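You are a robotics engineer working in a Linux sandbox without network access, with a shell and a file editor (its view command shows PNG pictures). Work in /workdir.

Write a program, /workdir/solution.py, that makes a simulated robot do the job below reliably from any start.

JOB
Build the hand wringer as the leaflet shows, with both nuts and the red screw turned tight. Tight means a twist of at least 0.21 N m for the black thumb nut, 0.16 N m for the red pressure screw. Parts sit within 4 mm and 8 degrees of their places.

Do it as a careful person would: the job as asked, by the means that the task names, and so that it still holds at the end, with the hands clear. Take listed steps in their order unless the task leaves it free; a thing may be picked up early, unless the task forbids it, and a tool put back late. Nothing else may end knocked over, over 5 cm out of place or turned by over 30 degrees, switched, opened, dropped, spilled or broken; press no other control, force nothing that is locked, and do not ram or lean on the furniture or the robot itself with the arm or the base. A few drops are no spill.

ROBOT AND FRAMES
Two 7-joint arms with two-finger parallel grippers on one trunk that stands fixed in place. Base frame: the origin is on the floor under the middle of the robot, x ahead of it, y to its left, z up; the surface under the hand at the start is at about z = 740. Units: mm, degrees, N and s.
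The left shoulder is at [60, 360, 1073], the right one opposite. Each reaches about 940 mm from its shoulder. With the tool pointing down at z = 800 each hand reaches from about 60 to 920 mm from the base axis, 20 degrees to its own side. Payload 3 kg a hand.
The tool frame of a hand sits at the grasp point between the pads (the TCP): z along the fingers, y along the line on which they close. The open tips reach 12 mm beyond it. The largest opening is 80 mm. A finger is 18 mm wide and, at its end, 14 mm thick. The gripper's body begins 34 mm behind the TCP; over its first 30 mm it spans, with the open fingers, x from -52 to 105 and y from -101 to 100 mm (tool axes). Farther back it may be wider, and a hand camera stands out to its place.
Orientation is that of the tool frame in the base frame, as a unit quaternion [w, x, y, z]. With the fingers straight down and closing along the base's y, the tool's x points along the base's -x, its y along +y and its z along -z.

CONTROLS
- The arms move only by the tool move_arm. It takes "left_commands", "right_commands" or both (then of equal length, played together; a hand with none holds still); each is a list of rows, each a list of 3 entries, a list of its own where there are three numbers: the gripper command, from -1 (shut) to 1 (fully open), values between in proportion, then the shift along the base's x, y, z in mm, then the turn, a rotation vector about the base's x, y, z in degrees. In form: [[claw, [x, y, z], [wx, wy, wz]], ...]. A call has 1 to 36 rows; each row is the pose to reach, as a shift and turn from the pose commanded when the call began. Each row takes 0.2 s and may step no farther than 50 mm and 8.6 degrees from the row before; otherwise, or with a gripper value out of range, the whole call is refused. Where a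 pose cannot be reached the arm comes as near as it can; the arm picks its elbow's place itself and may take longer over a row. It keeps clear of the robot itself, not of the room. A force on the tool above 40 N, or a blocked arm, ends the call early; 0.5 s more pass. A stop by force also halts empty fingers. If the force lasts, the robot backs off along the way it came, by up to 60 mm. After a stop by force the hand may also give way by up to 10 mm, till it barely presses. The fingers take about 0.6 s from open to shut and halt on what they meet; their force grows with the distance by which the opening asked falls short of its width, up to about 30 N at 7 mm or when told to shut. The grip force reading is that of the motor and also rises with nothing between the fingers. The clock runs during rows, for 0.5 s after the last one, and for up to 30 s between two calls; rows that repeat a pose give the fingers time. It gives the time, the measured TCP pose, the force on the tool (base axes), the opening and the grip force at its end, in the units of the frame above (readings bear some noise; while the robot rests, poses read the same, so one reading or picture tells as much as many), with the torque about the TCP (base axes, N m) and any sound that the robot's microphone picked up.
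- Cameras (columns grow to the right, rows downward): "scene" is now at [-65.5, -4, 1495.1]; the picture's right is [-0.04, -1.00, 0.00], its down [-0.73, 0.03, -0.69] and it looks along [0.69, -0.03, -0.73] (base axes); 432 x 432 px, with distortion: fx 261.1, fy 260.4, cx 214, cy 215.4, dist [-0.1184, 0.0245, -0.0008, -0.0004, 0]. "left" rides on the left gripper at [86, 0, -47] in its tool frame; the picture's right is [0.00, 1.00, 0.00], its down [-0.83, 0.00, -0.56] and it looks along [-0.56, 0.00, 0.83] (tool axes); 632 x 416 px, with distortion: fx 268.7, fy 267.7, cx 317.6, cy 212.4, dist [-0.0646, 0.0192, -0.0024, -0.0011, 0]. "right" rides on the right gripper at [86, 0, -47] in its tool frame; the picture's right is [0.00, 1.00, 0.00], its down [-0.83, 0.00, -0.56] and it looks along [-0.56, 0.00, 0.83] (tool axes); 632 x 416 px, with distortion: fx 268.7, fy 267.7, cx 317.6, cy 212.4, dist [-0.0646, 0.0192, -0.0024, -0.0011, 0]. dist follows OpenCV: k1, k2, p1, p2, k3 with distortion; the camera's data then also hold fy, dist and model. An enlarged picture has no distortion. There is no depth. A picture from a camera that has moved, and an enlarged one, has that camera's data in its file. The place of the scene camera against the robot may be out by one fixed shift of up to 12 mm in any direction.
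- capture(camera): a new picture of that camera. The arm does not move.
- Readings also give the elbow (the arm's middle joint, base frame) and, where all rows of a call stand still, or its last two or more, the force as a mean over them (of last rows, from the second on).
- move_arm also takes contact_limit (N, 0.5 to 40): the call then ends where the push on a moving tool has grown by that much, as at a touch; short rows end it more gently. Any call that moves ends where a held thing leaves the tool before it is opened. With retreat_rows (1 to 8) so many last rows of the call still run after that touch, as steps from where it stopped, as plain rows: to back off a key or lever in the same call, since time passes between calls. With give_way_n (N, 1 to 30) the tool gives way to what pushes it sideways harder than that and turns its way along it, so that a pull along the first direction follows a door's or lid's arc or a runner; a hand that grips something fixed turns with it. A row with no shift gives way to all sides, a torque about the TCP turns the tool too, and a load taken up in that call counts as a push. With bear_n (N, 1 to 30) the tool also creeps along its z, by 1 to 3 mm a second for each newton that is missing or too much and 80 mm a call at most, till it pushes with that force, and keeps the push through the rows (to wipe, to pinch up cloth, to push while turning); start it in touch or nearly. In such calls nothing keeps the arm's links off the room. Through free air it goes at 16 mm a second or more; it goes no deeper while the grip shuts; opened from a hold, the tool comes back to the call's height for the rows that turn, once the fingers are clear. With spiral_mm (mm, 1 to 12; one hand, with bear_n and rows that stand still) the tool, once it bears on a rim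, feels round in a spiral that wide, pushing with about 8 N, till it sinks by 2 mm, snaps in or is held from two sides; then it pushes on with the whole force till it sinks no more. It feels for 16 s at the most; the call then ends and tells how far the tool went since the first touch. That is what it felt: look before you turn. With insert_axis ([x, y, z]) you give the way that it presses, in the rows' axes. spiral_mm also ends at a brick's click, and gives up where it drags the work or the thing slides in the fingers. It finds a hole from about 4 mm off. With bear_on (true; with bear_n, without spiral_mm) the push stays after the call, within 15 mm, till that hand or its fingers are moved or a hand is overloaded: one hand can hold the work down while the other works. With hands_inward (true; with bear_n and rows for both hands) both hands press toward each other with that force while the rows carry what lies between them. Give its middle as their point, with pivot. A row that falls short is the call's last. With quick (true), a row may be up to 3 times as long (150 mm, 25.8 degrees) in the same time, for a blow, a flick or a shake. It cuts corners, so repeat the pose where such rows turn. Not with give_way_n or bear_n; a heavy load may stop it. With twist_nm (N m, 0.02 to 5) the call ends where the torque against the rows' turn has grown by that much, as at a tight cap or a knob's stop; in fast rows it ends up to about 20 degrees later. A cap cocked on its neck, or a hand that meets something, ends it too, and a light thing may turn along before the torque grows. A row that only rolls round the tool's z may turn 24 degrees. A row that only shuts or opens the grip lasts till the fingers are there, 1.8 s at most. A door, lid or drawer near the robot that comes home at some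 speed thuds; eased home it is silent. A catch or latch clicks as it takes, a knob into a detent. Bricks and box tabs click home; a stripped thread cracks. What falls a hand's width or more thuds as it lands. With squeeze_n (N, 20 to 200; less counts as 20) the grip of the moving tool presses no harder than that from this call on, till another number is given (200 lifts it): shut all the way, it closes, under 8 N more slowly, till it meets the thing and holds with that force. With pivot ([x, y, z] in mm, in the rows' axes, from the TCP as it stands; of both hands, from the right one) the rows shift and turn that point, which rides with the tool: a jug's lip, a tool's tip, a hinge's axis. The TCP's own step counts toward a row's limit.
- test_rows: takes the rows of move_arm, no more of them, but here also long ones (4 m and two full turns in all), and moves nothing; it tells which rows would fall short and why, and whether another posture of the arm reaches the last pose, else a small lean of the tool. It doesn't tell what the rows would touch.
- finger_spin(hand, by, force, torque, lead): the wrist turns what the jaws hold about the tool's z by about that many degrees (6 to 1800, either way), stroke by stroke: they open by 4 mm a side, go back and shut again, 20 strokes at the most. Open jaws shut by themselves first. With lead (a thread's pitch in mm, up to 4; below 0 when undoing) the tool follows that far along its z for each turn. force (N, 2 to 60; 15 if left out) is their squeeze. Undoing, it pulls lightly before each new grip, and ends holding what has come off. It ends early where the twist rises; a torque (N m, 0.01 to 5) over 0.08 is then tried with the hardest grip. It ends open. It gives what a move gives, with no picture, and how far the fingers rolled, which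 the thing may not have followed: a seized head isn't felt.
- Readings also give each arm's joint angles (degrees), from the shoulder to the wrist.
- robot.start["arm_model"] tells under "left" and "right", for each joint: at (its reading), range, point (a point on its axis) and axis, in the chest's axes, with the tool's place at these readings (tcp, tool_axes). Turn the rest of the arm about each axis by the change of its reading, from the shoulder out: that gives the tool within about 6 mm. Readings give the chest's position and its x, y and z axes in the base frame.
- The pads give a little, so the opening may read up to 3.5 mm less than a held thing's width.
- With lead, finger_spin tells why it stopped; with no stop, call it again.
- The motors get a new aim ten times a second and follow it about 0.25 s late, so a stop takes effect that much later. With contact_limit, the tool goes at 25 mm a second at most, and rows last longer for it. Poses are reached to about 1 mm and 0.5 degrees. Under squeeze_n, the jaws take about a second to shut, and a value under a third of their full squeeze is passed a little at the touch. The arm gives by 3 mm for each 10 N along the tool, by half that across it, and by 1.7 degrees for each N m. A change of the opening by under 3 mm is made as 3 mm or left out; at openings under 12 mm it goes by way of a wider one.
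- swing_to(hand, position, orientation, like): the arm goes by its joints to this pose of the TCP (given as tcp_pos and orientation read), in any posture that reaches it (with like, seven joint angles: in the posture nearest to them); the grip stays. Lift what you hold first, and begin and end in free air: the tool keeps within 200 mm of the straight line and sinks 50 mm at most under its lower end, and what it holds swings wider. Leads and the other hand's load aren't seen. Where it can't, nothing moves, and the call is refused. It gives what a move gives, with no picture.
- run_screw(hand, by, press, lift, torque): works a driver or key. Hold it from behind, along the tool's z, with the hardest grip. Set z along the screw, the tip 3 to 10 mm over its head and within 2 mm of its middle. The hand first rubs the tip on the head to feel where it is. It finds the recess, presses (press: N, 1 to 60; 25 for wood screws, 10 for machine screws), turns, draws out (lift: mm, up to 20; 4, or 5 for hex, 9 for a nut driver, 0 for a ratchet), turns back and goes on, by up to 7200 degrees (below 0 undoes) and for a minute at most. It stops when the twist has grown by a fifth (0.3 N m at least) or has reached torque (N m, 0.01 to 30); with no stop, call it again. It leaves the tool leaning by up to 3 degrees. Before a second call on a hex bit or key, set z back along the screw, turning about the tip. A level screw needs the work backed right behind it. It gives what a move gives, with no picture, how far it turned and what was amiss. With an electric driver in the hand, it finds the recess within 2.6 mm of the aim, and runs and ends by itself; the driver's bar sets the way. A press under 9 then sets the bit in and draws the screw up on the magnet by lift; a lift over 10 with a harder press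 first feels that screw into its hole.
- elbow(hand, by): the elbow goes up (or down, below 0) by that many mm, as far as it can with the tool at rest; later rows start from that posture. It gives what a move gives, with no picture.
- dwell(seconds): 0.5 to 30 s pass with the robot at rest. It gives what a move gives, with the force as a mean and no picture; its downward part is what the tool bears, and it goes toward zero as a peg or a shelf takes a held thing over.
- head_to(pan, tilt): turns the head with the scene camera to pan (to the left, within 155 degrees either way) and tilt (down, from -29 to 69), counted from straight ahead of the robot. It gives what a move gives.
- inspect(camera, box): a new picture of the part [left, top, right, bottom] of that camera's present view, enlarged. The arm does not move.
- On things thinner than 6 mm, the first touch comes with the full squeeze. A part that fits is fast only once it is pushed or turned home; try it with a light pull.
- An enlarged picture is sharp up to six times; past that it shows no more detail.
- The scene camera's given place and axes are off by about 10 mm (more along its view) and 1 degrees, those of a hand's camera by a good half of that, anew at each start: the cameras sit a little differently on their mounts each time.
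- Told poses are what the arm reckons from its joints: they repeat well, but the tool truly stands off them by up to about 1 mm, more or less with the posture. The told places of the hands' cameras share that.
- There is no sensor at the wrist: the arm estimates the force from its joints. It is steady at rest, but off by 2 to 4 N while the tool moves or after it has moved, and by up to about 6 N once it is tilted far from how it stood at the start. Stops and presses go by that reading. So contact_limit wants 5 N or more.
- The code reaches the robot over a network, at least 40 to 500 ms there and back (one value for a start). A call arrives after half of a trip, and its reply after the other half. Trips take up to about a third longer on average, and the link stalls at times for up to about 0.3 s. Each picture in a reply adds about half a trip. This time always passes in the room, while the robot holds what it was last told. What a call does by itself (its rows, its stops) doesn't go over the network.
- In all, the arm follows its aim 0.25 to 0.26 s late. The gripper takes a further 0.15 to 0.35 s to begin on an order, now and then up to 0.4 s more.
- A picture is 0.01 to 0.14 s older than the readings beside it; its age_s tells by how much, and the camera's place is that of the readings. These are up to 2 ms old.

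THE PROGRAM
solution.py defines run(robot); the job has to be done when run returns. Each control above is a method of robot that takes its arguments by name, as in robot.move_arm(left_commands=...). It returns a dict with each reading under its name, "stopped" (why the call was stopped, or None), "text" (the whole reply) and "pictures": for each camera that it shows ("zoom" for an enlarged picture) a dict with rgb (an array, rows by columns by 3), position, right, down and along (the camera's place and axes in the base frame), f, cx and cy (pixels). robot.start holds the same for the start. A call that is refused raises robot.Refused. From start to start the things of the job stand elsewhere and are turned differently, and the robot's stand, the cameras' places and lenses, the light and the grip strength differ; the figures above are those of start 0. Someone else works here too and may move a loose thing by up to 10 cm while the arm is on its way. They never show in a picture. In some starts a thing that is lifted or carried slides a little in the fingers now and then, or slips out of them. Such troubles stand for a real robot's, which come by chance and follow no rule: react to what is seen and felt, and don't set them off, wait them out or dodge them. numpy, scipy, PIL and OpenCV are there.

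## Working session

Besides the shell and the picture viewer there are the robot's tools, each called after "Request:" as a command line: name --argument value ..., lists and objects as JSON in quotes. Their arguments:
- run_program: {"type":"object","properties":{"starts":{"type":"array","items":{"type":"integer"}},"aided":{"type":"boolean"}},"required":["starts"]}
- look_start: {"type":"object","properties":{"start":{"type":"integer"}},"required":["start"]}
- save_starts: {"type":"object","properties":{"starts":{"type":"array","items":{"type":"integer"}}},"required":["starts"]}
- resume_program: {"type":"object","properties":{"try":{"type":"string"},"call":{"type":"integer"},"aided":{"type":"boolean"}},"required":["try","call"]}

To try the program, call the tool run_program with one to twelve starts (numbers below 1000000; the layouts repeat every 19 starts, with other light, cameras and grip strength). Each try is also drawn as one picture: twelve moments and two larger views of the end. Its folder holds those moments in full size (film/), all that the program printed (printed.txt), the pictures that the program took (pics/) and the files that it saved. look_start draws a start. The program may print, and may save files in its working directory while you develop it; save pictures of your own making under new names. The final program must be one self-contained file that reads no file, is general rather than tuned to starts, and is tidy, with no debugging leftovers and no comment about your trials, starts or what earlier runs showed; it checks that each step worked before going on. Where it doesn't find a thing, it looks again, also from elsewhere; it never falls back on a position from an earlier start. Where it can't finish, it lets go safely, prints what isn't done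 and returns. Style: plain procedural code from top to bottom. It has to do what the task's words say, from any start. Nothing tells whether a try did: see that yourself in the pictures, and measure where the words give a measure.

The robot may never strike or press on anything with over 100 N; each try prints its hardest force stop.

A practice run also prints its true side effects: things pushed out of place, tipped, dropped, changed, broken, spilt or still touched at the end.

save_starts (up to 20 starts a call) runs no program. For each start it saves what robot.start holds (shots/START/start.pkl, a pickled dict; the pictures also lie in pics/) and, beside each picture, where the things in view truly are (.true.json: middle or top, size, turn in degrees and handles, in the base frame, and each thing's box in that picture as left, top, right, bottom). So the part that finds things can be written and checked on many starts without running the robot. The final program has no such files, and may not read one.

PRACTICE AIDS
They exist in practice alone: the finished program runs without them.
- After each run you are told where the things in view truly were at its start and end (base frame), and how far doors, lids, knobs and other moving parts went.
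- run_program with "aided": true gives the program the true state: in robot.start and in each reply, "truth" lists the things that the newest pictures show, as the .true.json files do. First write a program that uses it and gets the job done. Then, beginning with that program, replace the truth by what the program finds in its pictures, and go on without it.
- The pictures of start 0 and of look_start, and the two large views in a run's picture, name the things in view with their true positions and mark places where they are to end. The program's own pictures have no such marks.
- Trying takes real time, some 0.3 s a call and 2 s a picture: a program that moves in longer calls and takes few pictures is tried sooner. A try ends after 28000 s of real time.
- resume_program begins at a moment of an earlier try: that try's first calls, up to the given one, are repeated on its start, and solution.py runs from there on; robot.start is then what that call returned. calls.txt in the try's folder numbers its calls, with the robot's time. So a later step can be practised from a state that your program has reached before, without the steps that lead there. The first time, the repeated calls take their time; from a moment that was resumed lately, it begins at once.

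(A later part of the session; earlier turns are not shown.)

```bash
cd /workdir && ls -la . src dev runs | head -120 && wc -l src/*.py
```

```text
.:
total 112
drwxr-xr-x  8 agent agent  4096 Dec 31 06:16 .
drwxr-xr-x 22 root  root   4096 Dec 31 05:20 ..
drwxr-xr-x  2 agent agent  4096 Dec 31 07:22 dev
-rw-r--r--  1 agent agent   464 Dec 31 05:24 mont.py
drwxr-xr-x  2 agent agent  4096 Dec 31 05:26 pics
drwxr-xr-x 42 agent agent  4096 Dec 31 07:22 runs
drwxr-xr-x 21 agent agent  4096 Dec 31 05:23 shots
-rw-r--r--  1 agent agent 72969 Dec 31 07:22 solution.py
drwxr-xr-x  2 agent agent  4096 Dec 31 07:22 src
drwxr-xr-x  3 agent agent  4096 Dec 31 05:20 start0

dev:
total 124
drwxr-xr-x 2 agent agent 4096 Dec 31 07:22 .
drwxr-xr-x 8 agent agent 4096 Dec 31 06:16 ..
-rw-r--r-- 1 agent agent 3279 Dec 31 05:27 ba.py
-rw-r--r-- 1 agent agent 2050 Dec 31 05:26 base0.py
-rw-r--r-- 1 agent agent 2807 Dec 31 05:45 base1.py
-rw-r--r-- 1 agent agent  341 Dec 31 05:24 e1.py
-rw-r--r-- 1 agent agent 1314 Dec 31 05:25 e2.py
-rw-r--r-- 1 agent agent 1061 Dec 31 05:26 e3.py
-rw-r--r-- 1 agent agent  938 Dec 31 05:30 e4.py
-rw-r--r-- 1 agent agent  966 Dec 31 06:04 e5.py
-rw-r--r-- 1 agent agent 1584 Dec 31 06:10 e6.py
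-rw-r--r-- 1 agent agent  568 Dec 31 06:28 e7.py
-rw-r--r-- 1 agent agent  820 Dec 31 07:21 e8.py
-rw-r--r-- 1 agent agent 2636 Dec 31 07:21 hook.py
-rw-r--r-- 1 agent agent 1134 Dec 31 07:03 hook2.py
-rw-r--r-- 1 agent agent 1638 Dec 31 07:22 k1.py
-rw-r--r-- 1 agent agent 1814 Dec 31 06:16 lib.py
-rw-r--r-- 1 agent agent  900 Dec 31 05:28 m1.py
-rw-r--r-- 1 agent agent  337 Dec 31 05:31 m2.py
-rw-r--r-- 1 agent agent  443 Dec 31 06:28 mk.py
-rw-r--r-- 1 agent agent 1166 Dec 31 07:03 p1.py
-rw-r--r-- 1 agent agent 2176 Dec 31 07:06 p2.py
-rw-r--r-- 1 agent agent  940 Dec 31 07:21 s1.py
-rw-r--r-- 1 agent agent 1313 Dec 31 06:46 s2.py
-rw-r--r-- 1 agent agent 2405 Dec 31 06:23 sets.py
-rw-r--r-- 1 agent agent  895 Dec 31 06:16 t1.py
-rw-r--r-- 1 agent agent 1726 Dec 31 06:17 t2.py
-rw-r--r-- 1 agent agent 2557 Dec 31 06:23 t3.py
-rw-r--r-- 1 agent agent  361 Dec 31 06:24 t4.py
-rw-r--r-- 1 agent agent 1141 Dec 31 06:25 t5.py
-rw-r--r-- 1 agent agent  978 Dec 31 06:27 t6.py

runs:
total 168
drwxr-xr-x 42 agent agent 4096 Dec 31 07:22 .
drwxr-xr-x  8 agent agent 4096 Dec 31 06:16 ..
drwxr-xr-x  4 agent agent 4096 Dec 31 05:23 002_start0
drwxr-xr-x  4 agent agent 4096 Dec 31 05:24 003_start0
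drwxr-xr-x  4 agent agent 4096 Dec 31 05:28 004_start1
drwxr-xr-x  4 agent agent 4096 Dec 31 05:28 005_start5
drwxr-xr-x  4 agent agent 4096 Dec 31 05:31 006_start5
drwxr-xr-x  4 agent agent 4096 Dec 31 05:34 007_start2
drwxr-xr-x  4 agent agent 4096 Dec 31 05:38 008_start2
drwxr-xr-x  4 agent agent 4096 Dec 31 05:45 009_start2
drwxr-xr-x  4 agent agent 4096 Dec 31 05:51 010_start2
drwxr-xr-x  4 agent agent 4096 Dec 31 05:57 011_start2
drwxr-xr-x  4 agent agent 4096 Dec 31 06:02 012_start2
drwxr-xr-x  4 agent agent 4096 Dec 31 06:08 013_start2
drwxr-xr-x  4 agent agent 4096 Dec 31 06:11 014_start11
drwxr-xr-x  4 agent agent 4096 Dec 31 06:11 014_start14
drwxr-xr-x  4 agent agent 4096 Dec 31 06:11 014_start16
drwxr-xr-x  4 agent agent 4096 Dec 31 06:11 014_start4
drwxr-xr-x  4 agent agent 4096 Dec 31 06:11 014_start7
drwxr-xr-x  4 agent agent 4096 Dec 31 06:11 014_start9
drwxr-xr-x  4 agent agent 4096 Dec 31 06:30 015_start0
drwxr-xr-x  4 agent agent 4096 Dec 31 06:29 015_start1
drwxr-xr-x  4 agent agent 4096 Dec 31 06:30 015_start10
drwxr-xr-x  4 agent agent 4096 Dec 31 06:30 015_start14
drwxr-xr-x  4 agent agent 4096 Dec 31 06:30 015_start15
drwxr-xr-x  4 agent agent 4096 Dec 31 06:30 015_start16
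drwxr-xr-x  4 agent agent 4096 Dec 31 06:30 015_start18
drwxr-xr-x  4 agent agent 4096 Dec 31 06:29 015_start3
drwxr-xr-x  4 agent agent 4096 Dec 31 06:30 015_start5
drwxr-xr-x  4 agent agent 4096 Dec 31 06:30 015_start6
drwxr-xr-x  4 agent agent 4096 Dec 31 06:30 015_start8
drwxr-xr-x  4 agent agent 4096 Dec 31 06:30 015_start9
drwxr-xr-x  4 agent agent 4096 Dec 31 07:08 016_start0
drwxr-xr-x  4 agent agent 4096 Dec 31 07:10 016_start10
drwxr-xr-x  4 agent agent 4096 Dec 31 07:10 016_start3
drwxr-xr-x  4 agent agent 4096 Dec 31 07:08 016_start8
drwxr-xr-x  4 agent agent 4096 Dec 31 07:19 017_start0
drwxr-xr-x  4 agent agent 4096 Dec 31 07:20 017_start3
drwxr-xr-x  4 agent agent 4096 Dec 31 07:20 017_start8
drwxr-xr-x  4 agent agent 4096 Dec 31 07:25 018_start0
drwxr-xr-x  4 agent agent 4096 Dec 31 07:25 018_start3
drwxr-xr-x  4 agent agent 4096 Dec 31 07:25 018_start8

src:
total 96
drwxr-xr-x 2 agent agent  4096 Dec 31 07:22 .
drwxr-xr-x 8 agent agent  4096 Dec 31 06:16 ..
-rw-r--r-- 1 agent agent  5488 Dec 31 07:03 a_geometry.py
-rw-r--r-- 1 agent agent  5934 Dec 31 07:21 b_models.py
-rw-r--r-- 1 agent agent  9551 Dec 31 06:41 c_vision.py
-rw-r--r-- 1 agent agent  5675 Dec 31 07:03 d_search.py
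-rw-r--r-- 1 agent agent 11650 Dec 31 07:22 e_motion.py
-rw-r--r-- 1 agent agent  5001 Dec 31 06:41 f_parts.py
-rw-r--r-- 1 agent agent  7453 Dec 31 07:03 g_survey.py
-rw-r--r-- 1 agent agent  3654 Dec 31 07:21 h_locate.py
-rw-r--r-- 1 agent agent  4215 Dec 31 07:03 i_plan.py
-rw-r--r-- 1 agent agent  9763 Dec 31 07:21 j_handle.py
  149 src/a_geometry.py
  114 src/b_models.py
  171 src/c_vision.py
  102 src/d_search.py
  235 src/e_motion.py
   76 src/f_parts.py
  144 src/g_survey.py
   70 src/h_locate.py
   80 src/i_plan.py
  215 src/j_handle.py
 1356 total
```

```bash
cd /workdir && cat src/a_geometry.py src/b_models.py
```

```text
"""Builds the hand wringer with two arms.

Every thing is modelled as a few convex solids and located by fitting its outline to pictures.
Each part is looked at, picked up, measured again over the frame, eased into its place and checked.
Units are mm and degrees; a pose is a 4 x 4 matrix.
"""
from itertools import product
from types import SimpleNamespace as Record

import cv2
import numpy as np
from scipy import linalg, ndimage
from scipy.spatial import ConvexHull
from scipy.spatial.transform import Rotation

# ---------------------------------------------------------------- poses

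X, Y, Z = np.eye(3)
inverse = np.linalg.inv
norm = np.linalg.norm


def shift(x=0.0, y=0.0, z=0.0):
    pose = np.eye(4)
    pose[:3, 3] = x, y, z
    return pose


def turn(vector):
    pose = np.eye(4)
    pose[:3, :3] = cv2.Rodrigues(np.radians(np.asarray(vector, float)))[0]
    return pose


def turn_about(point, vector):
    return shift(*point) @ turn(vector) @ shift(*-point)


def twist(vector):
    return shift(*vector[:3]) @ turn(vector[3:])


def turn_vector(pose):
    return Rotation.from_matrix(pose[..., :3, :3]).as_rotvec(degrees=True)


def apply(pose, points):
    return np.asarray(points, float) @ pose[:3, :3].T + pose[:3, 3]


def unit(vectors):
    return vectors / (norm(vectors, axis=-1, keepdims=True) + 1e-12)


def dot(a, b):
    return (a * b).sum(-1)


def angle(a, b):
    return np.degrees(np.arccos(np.clip(dot(unit(a), unit(b)), -1, 1)))


def swing(a, b):
    """The smallest rotation vector that takes direction a to direction b."""
    return unit(np.cross(a, b)) * angle(a, b)


# ---------------------------------------------------------------- solids

GREEN, RED, WOOD, BRASS, WHITE, BLACK, STEEL, BLUE, HOLE, MIRROR, ROBOT, ROOM = range(12)


def solid(corners, colour, bevel=0.0):
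    """A convex solid: its corners, its face planes and points along its edges."""
    hull = ConvexHull(np.asarray(corners, float))
    normals, edges = hull.equations[:, :3], []
    for face, k in product(range(len(normals)), range(3)):
        other = hull.neighbors[face, k]
        if other > face and normals[face] @ normals[other] < 0.9999:
            a, b = hull.points[hull.simplices[face, [k - 1, k - 2]]]
            count = int(norm(b - a) / 1.5) + 1
            along = (np.arange(count)[:, None] + 0.5) / count
            shared = [*unit(b - a), *normals[face], *normals[other], norm(b - a) / count, bevel]
            edges.append(np.hstack([a + along * (b - a), np.tile(shared, (count, 1))]))
    return Record(corners=hull.points[hull.vertices], planes=np.unique(hull.equations.round(5), axis=0),
                  edges=np.vstack(edges), colour=colour)


def prism(outline, span, colour, bevel=0.0, axis='z'):
    """A convex outline in (x, y) drawn out along z, or one in (x, z) drawn out along y."""
    corners = np.array([(a, b, c) for a, b in outline for c in span], float)
    return solid(corners if axis == 'z' else corners[:, [0, 2, 1]], colour, bevel)


def box(xs, ys, zs, colour, bevel=0.0):
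    return solid(list(product(xs, ys, zs)), colour, bevel)


def circle(radius, a=0.0, b=0.0):
    count = 12 if radius < 8 else 20
    steps = np.arange(count) * 2 * np.pi / count
    return np.column_stack([np.cos(steps), np.sin(steps)]) * radius * (1 + 1.65 / count ** 2) + (a, b)


def rounded(half_x, half_y, radius):
    return np.vstack([circle(radius, a * (half_x - radius), b * (half_y - radius)) for a in (1, -1) for b in (1, -1)])


def shape(solids):
    corners = np.vstack([s.corners for s in solids])
    low, high = corners.min(0), corners.max(0)
    return Record(solids=solids, corners=corners, low=low, high=high, middle=(low + high) / 2,
                  planes=np.vstack([s.planes for s in solids]), colours=np.array([s.colour for s in solids]),
                  starts=np.cumsum([0] + [len(s.planes) for s in solids[:-1]]),
                  edges=np.vstack([s.edges for s in solids]),
                  edge_solid=np.repeat(np.arange(len(solids)), [len(s.edges) for s in solids]))


def middle(body):
    return apply(body.pose, body.shape.middle)


def corners(body):
    return apply(body.pose, body.shape.corners)


def cast(eye, rays, bodies):
    """What each ray from the eye meets first: how far off, which body, which of its solids, what colour."""
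    depth = np.full(len(rays), 1e4)
    owner, piece, colour = np.full(len(rays), -1), np.full(len(rays), -1), np.full(len(rays), ROOM)
    for number, body in enumerate(bodies):
        form, start = body.shape, (eye - body.pose[:3, 3]) @ body.pose[:3, :3]
        way = rays @ body.pose[:3, :3] + 1e-9
        low, high = (form.low - start) / way, (form.high - start) / way
        near = np.flatnonzero(np.minimum(low, high).max(1) < np.maximum(low, high).min(1))
        if len(near) == 0:
            continue
        slope = way[near] @ form.planes[:, :3].T + 1e-12
        reach = -(form.planes[:, :3] @ start + form.planes[:, 3]) / slope
        enter = np.maximum.reduceat(np.where(slope < 0, reach, -1e5), form.starts, axis=1)
        leave = np.minimum.reduceat(np.where(slope > 0, reach, 1e5), form.starts, axis=1)
        enter[(enter > leave) | (enter < 35)] = 1e5
        first = enter.min(1) < depth[near]
        hit = near[first]
        depth[hit], owner[hit], piece[hit] = enter.min(1)[first], number, enter.argmin(1)[first]
        colour[hit] = form.colours[piece[hit]]
    return Record(depth=depth, owner=owner, piece=piece, colour=colour)


# ---------------------------------------------------------------- the kit
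# The frame's origin lies under its middle on the board, with y along the rollers and the label towards -x.
# Each part is drawn the way it sits in the finished wringer.

BOARD_HEIGHT = 9


def frame_shape():
    solids = [prism(rounded(69.7, 144.7, 12), (4, 10.6), GREEN, 1.6), box((-64, -44), (-45, 45), (10.5, 10.8), WHITE)]
    for end in (1, -1):
        plate = (121.2 * end, 132.8 * end)
        solids += [prism([(-54, 10.6), (54, 10.6), (29.5, 50), (-29.5, 50)], plate, GREEN, 0.8, 'y'),
                   box((-29.4, 29.4), plate, (50, 72), GREEN, 0.8),
                   prism(circle(2.85, 22.3 * end, 127 * end), (195.2, 222), STEEL, 0.8)]
        for side in (1, -1):
            outlines = [[(14.9, 50), (29.6, 50), (29.6, 195.2), (17.5, 195.2), (14.9, 192.2)],
                        [(6.6, 72), (14.9, 72), (14.9, 125.3), (6.6, 121.2)],
                        [(29.6, 66.5), (79.7, 77.5), (79.7, 84.6), (29.6, 84.6)]]
            solids += [prism(np.multiply(outline, (side, 1)), plate, GREEN, 0.8, 'y') for outline in outlines]
            solids.append(prism(circle(3.7, 62 * side, 127 * end), (84.6, 98.6), STEEL, 1.2))
    return shape(solids)


def board_shape():
    strips = [((-249, 119), (440, 448.5)), ((-249, 119), (-488.5, -480)), ((-150, -30), (242, 250)),
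              ((-133, -125), (-45, 75)), *product([(-180, -170), (-20, -10)], [(285, 427), (-374, -234)])]
    return shape([box((-250, 120), (-490, 450), (-BOARD_HEIGHT, 0), BLUE)] + [box(xs, ys, (0, 6), WOOD) for xs, ys in strips])


def roller_shape(crank):
    solids = [prism(circle(21), (-98, 98), WHITE, 1, 'y'),
              prism(circle(5.7), (-151 if crank else -137, 137), STEEL, 0, 'y'),
              prism(circle(10), (136.2, 140.8), STEEL, 0.5, 'y'), prism(circle(10), (-140.8, -136.2), STEEL, 0.5, 'y')]
    if crank:
        solids += [prism(np.vstack([circle(8.5), circle(8, 0, -55)]), (-155.5, -150.6), GREEN, 0.3, 'y'),
                   prism(circle(8.8, 0, -55), (-214.6, -155.5), RED, 0.7, 'y')]
    return shape(solids)


def gutter_shape():
    return shape([prism(rounded(27.6, 104.2, 7), (22.5, 24), STEEL), prism(rounded(27, 103.6, 7), (0, 22.5), MIRROR)])


def apron_shape():
    holes = [prism(circle(5.3, 0, y), (0.5, 8.7), HOLE) for y in (127, -127)]
    return shape([prism(rounded(24.9, 139.7, 6), (0.6, 8.6), WOOD, 0.5)] + holes)


def block_shape():
    ears = [box((12 * a, 20.7 * a), (6.6 * b, 10.9 * b), (0, 20), BRASS, 0.5) for a in (1, -1) for b in (1, -1)]
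    return shape([box((-14, 14), (-6.7, 6.7), (0, 20), BRASS, 0.3), prism(circle(6.3), (20, 30), BRASS, 2.4)] + ears)


def spring_shape():
    return shape([prism(circle(10.6), (0.3, 23.7), RED, 0.8)])


def beam_shape():
    return shape([box((-21, 21), (-120, 120), (0, 13), BLACK, 0.4), box((-13.5, 13.5), (-138, 138), (0, 13), BLACK, 0.4)])


def bar_shape():
    holes = [prism(circle(4.3, 22.3 * end, 127 * end), (-0.1, 16.1), HOLE) for end in (1, -1)]
    return shape([prism(rounded(29.2, 142.5, 6), (0, 16), GREEN, 0.7), prism(circle(12), (16, 22), BRASS, 0.5)] + holes)


def nut_shape():
    return shape([prism(circle(13.7), (4.3, 15), BLACK, 0.3), prism(circle(7), (0, 4.3), BLACK),
                  prism(circle(3.3), (-0.1, 15.1), HOLE)])


def screw_shape():
    ends = [(13 * np.cos(a), 13 * np.sin(a)) for a in np.radians([0, 60, 120])]
    lobes = [prism(np.vstack([circle(7, a, b), circle(7, -a, -b)]), (47, 63), RED, 2) for a, b in ends]
    return shape(lobes + [prism(circle(16.8), (47, 63), RED, 2), prism(circle(3.9), (0, 47), STEEL, 1)])


def holder_shape():
    return shape([prism(rounded(25, 25, 4), (0, 40), WOOD, 0.5), prism(circle(5.2), (0.1, 40.1), HOLE)])


def leaflet_shape(half_width):
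    return shape([box((x, 200), (-half_width, half_width), (0, min(1.73 * (x + 14), 268)), ROOM) for x in range(-4, 151, 10)])


# ---------------------------------------------------------------- the robot's hand, in its tool frame

def skin(form, spacing):
    """Points spread over the surface of a shape, closer together along its sharp edges."""
    sharp = form.edges[dot(form.edges[:, 6:9], form.edges[:, 9:12]) < 0.5, :3]
    points = [form.corners, form.edges[:, :3]]
    for piece in form.solids:
        spans = zip(piece.corners.min(0), piece.corners.max(0))
        grid = np.array(list(product(*[np.linspace(a, b, int((b - a) / spacing) + 2) for a, b in spans])))
        depth = (grid @ piece.planes[:, :3].T + piece.planes[:, 3]).max(1)
        points.append(grid[(depth < 0.01) & (depth > -spacing)])
    return np.vstack([some[np.unique((some / size).round(), axis=0, return_index=True)[1]]
                      for some, size in ((np.vstack(points), spacing), (sharp, spacing / 3))])


FINGER = shape([box((-9, 9), (0, 14), (-6, 12), ROBOT),
                solid([*product((-9, 9), (6, 14), [-6]), *product((-10.5, 10.5), (15, 26), (-24, -34))], ROBOT)])
PALM = shape([solid([*product((-18, 18), (-101, 101), [-34]), *product((-21, 21), (-101, 101), [-100])], ROBOT),
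              box((-52, -30), (-16, 16), (-80, -45), ROBOT), box((72, 108), (-17, 17), (-84, -46), ROBOT),
              solid([*product([20], (-8, 8), (-88, -102)), *product([80], (-8, 8), (-62, -76))], ROBOT),
              prism(circle(46), (-265, -100), ROBOT), box((-35, 35), (-90, 90), (-140, -105), ROBOT)])
# The forearm is drawn from the wrist joint, with x towards the elbow and y towards the robot's middle.
FOREARM = shape([solid([(x, y, z) for x, z in circle(56) for y in (-55, 130)]
                       + [(x, y, z) for x, z in circle(58, 330) for y in (-60, 65)], ROBOT)])
# The room round the hand that the forearm's end may take up, whatever the posture.
SWEEP = shape([prism(circle(200), (-265, -150), ROBOT)])
FINGER_SKIN, PALM_SKIN, FOREARM_SKIN, SWEEP_SKIN = skin(FINGER, 4), skin(PALM, 11), skin(FOREARM, 22), skin(SWEEP, 30)
```

```bash
cd /workdir && cat src/e_motion.py src/f_parts.py
```

```text
# ---------------------------------------------------------------- reach and clearance

DOWN = turn(180 * Y)
MARGINS = (1.5, 3, 6, 11, 18)
TOUCH = 7
BLEND = 0.4


class Unfinished(Exception):
    """The job cannot go on."""


def forearm_poses(arm, wrist, forearm, hinge):
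    poses = np.tile(np.eye(4), (len(wrist), 1, 1))
    poses[:, :3] = np.stack([-forearm, -arm.side * hinge, arm.side * np.cross(forearm, hinge), wrist], axis=2)
    return poses


def posture(arm, tools):
    """For a stack of tool poses, with the elbow up: the forearm's poses and the strain, infinite if out of reach."""
    along = tools[:, :3, 2]
    flange = tools[:, :3, 3] - 207 * along
    forearm = unit(flange - arm.shoulder)
    for _ in range(6):
        ahead = forearm + BLEND * unit(flange - arm.shoulder)
        ahead = unit(ahead - along * dot(ahead, along)[:, None])
        wrist = flange - 88 * ahead
        span, line = norm(wrist - arm.shoulder, axis=1), unit(wrist - arm.shoulder)
        bend = np.arccos(np.clip((span ** 2 + 392.8 ** 2 - 326.6 ** 2) / (2 * 392.8 * span), -1, 1)) + np.radians(12.1)
        forearm = np.cos(bend)[:, None] * line - np.sin(bend)[:, None] * unit(Z - line * line[:, 2:])
    hinge = np.cross(ahead, along)
    roll = np.degrees(np.arctan2(-arm.side * dot(tools[:, :3, 0], hinge), -dot(tools[:, :3, 0], ahead)))
    roll = (roll + 225) % 360 - 225
    lean = angle(hinge, np.cross(Z, line))
    strain = (span - 660).clip(0) / 30 + np.abs(roll + 45) / 400 + lean / 60 + (lean - 60).clip(0) / 5
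    strain += 10 * (0.1 - dot(forearm, ahead)).clip(0)
    return forearm_poses(arm, wrist, forearm, hinge), np.where((span > 250) & (span < 704) & (roll > -200) & (roll < 108), strain, np.inf)


def forearm_now(arm):
    """The forearm's pose as the readings show it."""
    link = arm.tool @ turn(arm.side * arm.joints[6] * Z)
    wrist, hinge = apply(link, (88, 0, -207)), link[:3, 1]
    forearm = apply(turn(12.1 * unit(np.cross(arm.elbow - arm.shoulder, wrist - arm.elbow))), wrist - arm.elbow)
    return forearm_poses(arm, wrist[None], unit(forearm - hinge * dot(forearm, hinge))[None], hinge[None])[0]


def hand_bodies(tool, opening):
    fingers = [Record(shape=FINGER, pose=tool @ turn(a * Z) @ shift(y=opening / 2)) for a in (0, 180)]
    return fingers + [Record(shape=PALM, pose=tool)]


def known(job, *without):
    return [body for body in job.bodies if body.pose is not None and not any(body is other for other in without)]


def terrain(job, *without):
    """Height maps of the table with all things on it, 1 mm to a cell, widened by each of the margins."""
    origin = job.frame.pose[:2, 3] - (550, 800)
    heights = np.full((1600, 1100), job.frame.pose[2, 3] - BOARD_HEIGHT, np.float32)
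    pieces = [apply(body.pose, piece.corners) for body in known(job, *without) for piece in body.shape.solids]
    for points in sorted(pieces, key=lambda points: points[:, 2].max()):
        footprint = cv2.convexHull((points[:, :2] - origin).round().astype(np.int32))
        cv2.fillConvexPoly(heights, footprint, float(points[:, 2].max()))
    discs = [cv2.getStructuringElement(cv2.MORPH_ELLIPSE, (2 * int(margin) + 1,) * 2) for margin in MARGINS]
    return Record(origin=origin, maps=np.dstack([cv2.dilate(heights, disc) for disc in discs]))


def headroom(land, poses, points):
    """For each pose and each margin: how far the lowest of the points stays above the height map."""
    world = np.float32(poses[:, :3, :3]) @ np.float32(points.T) + np.float32(poses[:, :3, 3:])
    column = (world[:, 0] - land.origin[0] + 0.5).astype(int).clip(0, land.maps.shape[1] - 1)
    row = (world[:, 1] - land.origin[1] + 0.5).astype(int).clip(0, land.maps.shape[0] - 1)
    return (world[:, 2, :, None] - land.maps[row, column]).min(1)


def stance_cost(land, arm, tools, openings=None):
    """How awkward each tool pose is for the arm; infinite if out of reach or in collision. Without openings
    the fingers are left out."""
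    forearms, cost = posture(arm, tools)
    tilt = angle(tools[:, :3, 2], -Z)
    cost = np.where(tilt < 72, cost + tilt / 25, np.inf)
    able = np.flatnonzero(np.isfinite(cost))
    for some in np.array_split(able, len(able) // 300 + 1):
        clear = headroom(land, tools[some], PALM_SKIN)[:, 1:] > MARGINS[1:]
        clear &= headroom(land, forearms[some], FOREARM_SKIN)[:, -1:] > 8
        for side in (0, 180) if openings is not None else ():
            fingers = tools[some] @ turn(side * Z)
            fingers[:, :3, 3] += fingers[:, :3, 1] * openings[some, None] / 2
            clear &= headroom(land, fingers, FINGER_SKIN)[:, :-1] > 1
        cost[some] += np.array([np.inf, 4, 1.5, 0.4, 0])[clear.sum(1)]
    return cost


def between(arm, start, goal, step):
    """Tool poses from start to goal, turning the way round that the wrist allows."""
    ends = []
    for pose in (start, goal):
        lean = swing(-Z, pose[:3, 2])
        yaw = arm.side * turn_vector(turn(-lean) @ pose @ DOWN)[2]
        ends.append(np.r_[pose[:3, 3], lean, arm.side * ((yaw + 245) % 360 - 245)])
    change = ends[1] - ends[0]
    count = int(max(norm(change[:3]) / step, (norm(change[3:6]) + abs(change[6])) / 8)) + 1
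    stops = [ends[0] + change * k / count for k in range(1, count + 1)]
    return [shift(*stop[:3]) @ turn(stop[3:6]) @ turn(stop[6] * Z) @ DOWN for stop in stops]


def route(land, arm, goal):
    """Tool poses up, across and down towards the goal, as far as they are clear in any posture of the arm;
    None if there is no way."""
    fingers = [apply(turn(a * Z) @ shift(y=y), FINGER.corners) for a in (0, 180) for y in (10, 40)]
    points, step, clearance = np.vstack([PALM_SKIN, SWEEP_SKIN, *fingers]), 45, 14
    if arm.held is not None:
        points, step, clearance = np.vstack([points, apply(arm.hold, skin(arm.held.shape, 12))]), 30, 28
    low = shift(z=max(0, 14 - headroom(land, goal[None], SWEEP_SKIN)[0, -1])) @ goal
    for height in np.arange(min(arm.tool[2, 3], low[2, 3]), 1200, 12):
        a, b = (shift(z=max(0, height - pose[2, 3])) @ pose for pose in (arm.tool, low))
        if headroom(land, np.array([a] + between(arm, a, b, 18)), points)[:, -1].min() > clearance:
            legs = [between(arm, c, d, step) for c, d in ((arm.tool, a), (a, b), (b, low)) if not np.allclose(c, d)]
            return sum(legs, []) + [low, low]
    return None


# ---------------------------------------------------------------- moving

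def read(job, reply):
    for arm in job.arms:
        if arm.name + '_tcp_pos' in reply:
            arm.tool = shift(*reply[arm.name + '_tcp_pos'])
            arm.tool[:3, :3] = Rotation.from_quat(np.roll(reply[arm.name + '_orientation'], -1)).as_matrix()
            arm.gap = reply[arm.name + '_opening']
            arm.joints, arm.elbow = np.array(reply[arm.name + '_joint angles']), np.array(reply[arm.name + '_elbow'])
            if arm.held is not None:
                arm.held.pose = arm.tool @ arm.hold


def order(job, control, **arguments):
    reply = getattr(job.robot, control)(**arguments)
    read(job, reply)
    return reply


def drive(job, arm, poses, **options):
    """Takes the tool through the poses; tells whether it got through without a stop."""
    for first in range(0, len(poses), 20):
        some = poses[first:first + 20]
        rows = [[float(arm.opening) / 40 - 1, (pose[:3, 3] - arm.tool[:3, 3]).tolist(),
                 turn_vector(pose @ inverse(arm.tool)).tolist()] for pose in some]
        reply = order(job, 'move_arm', **{arm.name + '_commands': rows}, **options)
        if reply['stopped'] or norm(arm.tool[:3, 3] - some[-1][:3, 3]) > 8:
            return False
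    return True


def slide(job, arm, goal, step, **options):
    return drive(job, arm, between(arm, arm.tool, goal, step), **options)


def feel(job, arm, goal, step=3, via=()):
    """Moves slowly and stops at a touch; tells whether it got there."""
    poses = [arm.tool, *via]
    return drive(job, arm, poses[1:] + between(arm, poses[-1], goal, step), contact_limit=TOUCH)


def set_fingers(job, arm, opening):
    arm.opening = min(opening, 80)
    drive(job, arm, [arm.tool])


def has_room(land, arm, goal):
    """Whether the forearm, as it stands now, stays clear when the tool goes down to the goal."""
    pose = shift(*goal[:3, 3] - arm.tool[:3, 3]) @ forearm_now(arm)
    return headroom(land, pose[None], FOREARM_SKIN)[0, 2] > 2


def travel(job, arm, goal, further=0):
    """Takes the tool over everything to a goal in free air, with the other arm out of the way; tells whether
    it got there with room to go down so much further."""
    other = job.arms[arm is job.arms[0]]
    if goal is not arm.park and norm(other.tool[:3, 3] - other.park[:3, 3]) > 30:
        travel(job, other, other.park)
    land = terrain(job, arm.held)
    poses = route(land, arm, goal)
    if poses is None or not drive(job, arm, poses):
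        return False
    if abs(dot(arm.elbow - arm.shoulder, unit(np.cross(forearm_now(arm)[:3, 3] - arm.shoulder, Z)))) > 20:
        order(job, 'elbow', hand=arm.name, by=200)
    if not has_room(land, arm, shift(z=-further) @ goal):
        return False
    return norm(goal[:3, 3] - arm.tool[:3, 3]) < 3 or feel(job, arm, goal, 10)


# ---------------------------------------------------------------- taking pictures

def photograph(job, camera, points, border=15):
    """An enlarged picture of the points with a border (mm) round them."""
    lens = camera.lens
    carrier = np.eye(4) if camera.arm is None else camera.arm.tool
    local = apply(inverse(carrier @ camera.place @ camera.mount), points)
    flat = (local[:, :2] / local[:, 2:].clip(40)).clip(-1.4, 1.4)
    square = dot(flat, flat)[:, None]
    pixels = flat * (1 + lens['dist'][0] * square + lens['dist'][1] * square ** 2) * lens['f'] + (lens['cx'], lens['cy'])
    size = np.array(lens['rgb'].shape[1::-1])
    border = border * lens['f'] / local[:, 2:].clip(40)
    low, high = (pixels - border).min(0).clip(0, size), (pixels + border).max(0).clip(0, size)
    half = size * max(((high - low) / size).max(), 1 / 6) / 2
    centre = ((low + high) / 2).clip(half, size - half)
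    window = np.r_[centre - half, centre + half].round().astype(int).tolist()
    data = order(job, 'inspect', camera=camera.name, box=window)['pictures']['zoom']
    robot = [body for arm in job.arms for body in hand_bodies(arm.tool, arm.gap) + [Record(shape=FOREARM, pose=forearm_now(arm))]]
    return make_picture(data, camera.mount, camera.gain, robot)


def viewpoint(arm, target, distance, heading, slant):
    """The tool pose that points the hand camera at a target, along a heading and so far off the vertical."""
    place = arm.camera.place
    pose = turn(heading * Z) @ turn((angle(place[:3, 2], Z) - slant) * Y) @ DOWN
    return shift(*(target - apply(pose @ place, distance * Z))) @ pose


def balance_white(job, camera, pictures):
    """Sets the camera's gains so that the board shows its known blue."""
    spots = apply(job.frame.pose, list(product(range(-110, 111, 8), range(-430, 431, 8), [0])))
    spots = [(picture, project(picture, spots)) for picture in pictures]
    hues = np.vstack([hue(sample(picture.rgb, at[None])[0][in_picture(picture, at)]) for picture, at in spots])
    wanted = found = 0.9 * HUES[BLUE, :2]
    for width in (0.12, 0.1, 0.06, 0.04, 0.03):
        found = np.average(hues, axis=0, weights=np.exp(-dot(hues - found, hues - found) / width ** 2) + 1e-12)
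    gain = np.float32(np.insert(np.exp((wanted - found) / 0.9), 1, 1))
    camera.gain = camera.gain * gain
    for picture in pictures:
        for level in picture.levels:
            level *= gain


# ---------------------------------------------------------------- how each part lies, is held and goes in

UPRIGHT, HALF_TURN = np.eye(4), turn(180 * Z)
ALL_ROUND = [turn(a * Z) for a in range(0, 360, 15)]


def grips(bases, width, tilts, depths, cost=0.0):
    """Ways to hold a part. Each base is a tool pose in the part's frame, which is then tilted about the line
    on which the fingers close and drawn back by a depth; the first depth is the best."""
    return [Record(pose=base @ turn(tilt * Y) @ shift(z=-depth), width=width, opening=width + 2 * play,
                   cost=cost + abs(depth - depths[0]) / 3 + norm(base[:2, 3]) / 15 + (play < 5))
            for base, tilt, depth, play in product(bases, tilts, depths, (7, 4))]


def across(height, places=(0, 15, -15, 30, -30), rolls=(0,), yaws=(90,)):
    """Bases for holding a long part from above, the fingers closing across it."""
    return [shift(0, y, height) @ turn(roll * Y) @ turn(yaw * Z) @ DOWN for y, roll, yaw in product(places, rolls, yaws)]


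def kind(name, form, seats, stages, holds, **details):
    """seats: the places in the frame. stages: heights over the seat at which the part is lined up.
    rests, leans: the ways up it can lie by itself and against something. alike: turns that leave it as it is.
    axis: what it is round about. spread: how far its pose may be off a guess. rolls: how else it may be put in.
    drop: how far above the seat it is let go. release: how much the fingers then open. host: the part that takes it.
    pitch, torque: its thread and how hard it is tightened."""
    usual = dict(rests=[UPRIGHT], leans=[], alike=[UPRIGHT, HALF_TURN], axis=None, spread=(6, 6, 3, 2, 0.15, 8),
                 rolls=[], drop=0, release=12, host=None, pitch=0, torque=0)
    return Record(name=name, shape=form, seats=seats, stages=stages, grips=holds, **{**usual, **details})


def kit():
    """The parts in the leaflet's order."""
    small = dict(rests=[UPRIGHT, turn(90 * Y)], alike=ALL_ROUND, axis=Z, spread=(6, 12))
    steep, slight = [*range(-50, 51, 10), -65, 65, -80, 80, -90, 90], (0, 12, -12)
    ends = (1, -1)
    return [
        kind('drip gutter', gutter_shape(), [shift(z=11)], [16], grips(across(24), 56, slight, (-4, 0))),
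        kind('crank roller', roller_shape(True), [shift(z=78)], [135, 60],
             grips(across(0, (0, -15, -30), [0, 4, -4, 8, -8, *range(-108, 109, 12)], (90, -90)), 42, [0], (3,)),
             rests=[turn(78 * Y), turn(-78 * Y)], alike=[UPRIGHT], spread=(6, 6, 3, 2, 12, 8), rolls=range(-80, 81, 20)),
        kind('apron board', apron_shape(), [shift(62 * end, 0, 85) for end in ends], [21],
             grips(across(9), 49.7, slight, (2.5, 5)), release=5),
        kind('plain roller', roller_shape(False), [shift(z=120)], [93, 18],
             grips(across(0, rolls=(0, 10, -10, 20, -20)), 42, slight, (3,)), axis=Y, spread=(6, 6, 3, 2, 0.01, 8)),
        kind('bearing block', block_shape(), [shift(0, -127 * end, 125.5) for end in ends], [104, 74],
             grips([shift(z=15) @ DOWN], 13.4, (0, 7.5, -7.5), (7,))
             + grips([shift(z=11) @ turn(90 * Z) @ DOWN], 41.6, range(-180, 180, 15), (5, 8), 2),
             rests=[UPRIGHT, turn(90 * X), turn(90 * Y)], leans=[turn(140 * X), turn(180 * X)], spread=(6, 12), drop=22),
        kind('red spring', spring_shape(), [shift(0, -127 * end, 145.5) for end in ends], [58, 14],
             grips([shift(z=15) @ DOWN], 21.5, (0, 8, -8, 14, -14), (8,)) + grips([shift(z=13) @ DOWN], 21.5, steep, (5, 8), 1),
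             **dict(small, alike=ALL_ROUND + [pose @ shift(z=24) @ turn(180 * Y) for pose in ALL_ROUND]), drop=2),
        kind('pressure beam', beam_shape(), [shift(z=169.5)], [60, 31], grips(across(13), 42, slight, (-2, 1))),
        kind('top bar', bar_shape(), [shift(z=196)], [32], grips(across(16), 59, slight, (-4, -1))),
        kind('thumb nut', nut_shape(), [shift(22.3 * end, 127 * end, 212) for end in ends], [15],
             grips([shift(z=9.5) @ DOWN], 27.5, steep, (5, 8)), **small, drop=5, pitch=1, torque=0.32),
        kind('pressure screw', screw_shape(), [shift(z=183.5)], [40],
             grips([shift(z=55) @ DOWN], 39, range(-135, 136, 15), (3, 7)),
             **dict(small, rests=[turn(72 * Y)]), leans=[turn(a * Y) for a in (0, 90, 135, 180)],
             drop=8, host='top bar', pitch=2, torque=0.25)]


def nearest(part, goal):
    """The pose that is as good as the goal and closest to how the part is turned now."""
    goal = min((goal @ same for same in part.alike), key=lambda pose: norm(pose[:3, :3] - part.pose[:3, :3]))
    if part.axis is not None:
        goal = goal @ turn(part.axis * dot(part.axis, turn_vector(inverse(goal) @ part.pose)))
    return goal


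def misfit(part, goal):
    """How far a part is from a goal, in mm and in degrees."""
    error = inverse(nearest(part, goal)) @ part.pose
    centre = part.shape.solids[0].corners.mean(0)
    return norm(apply(error, centre) - centre), norm(turn_vector(error))
```

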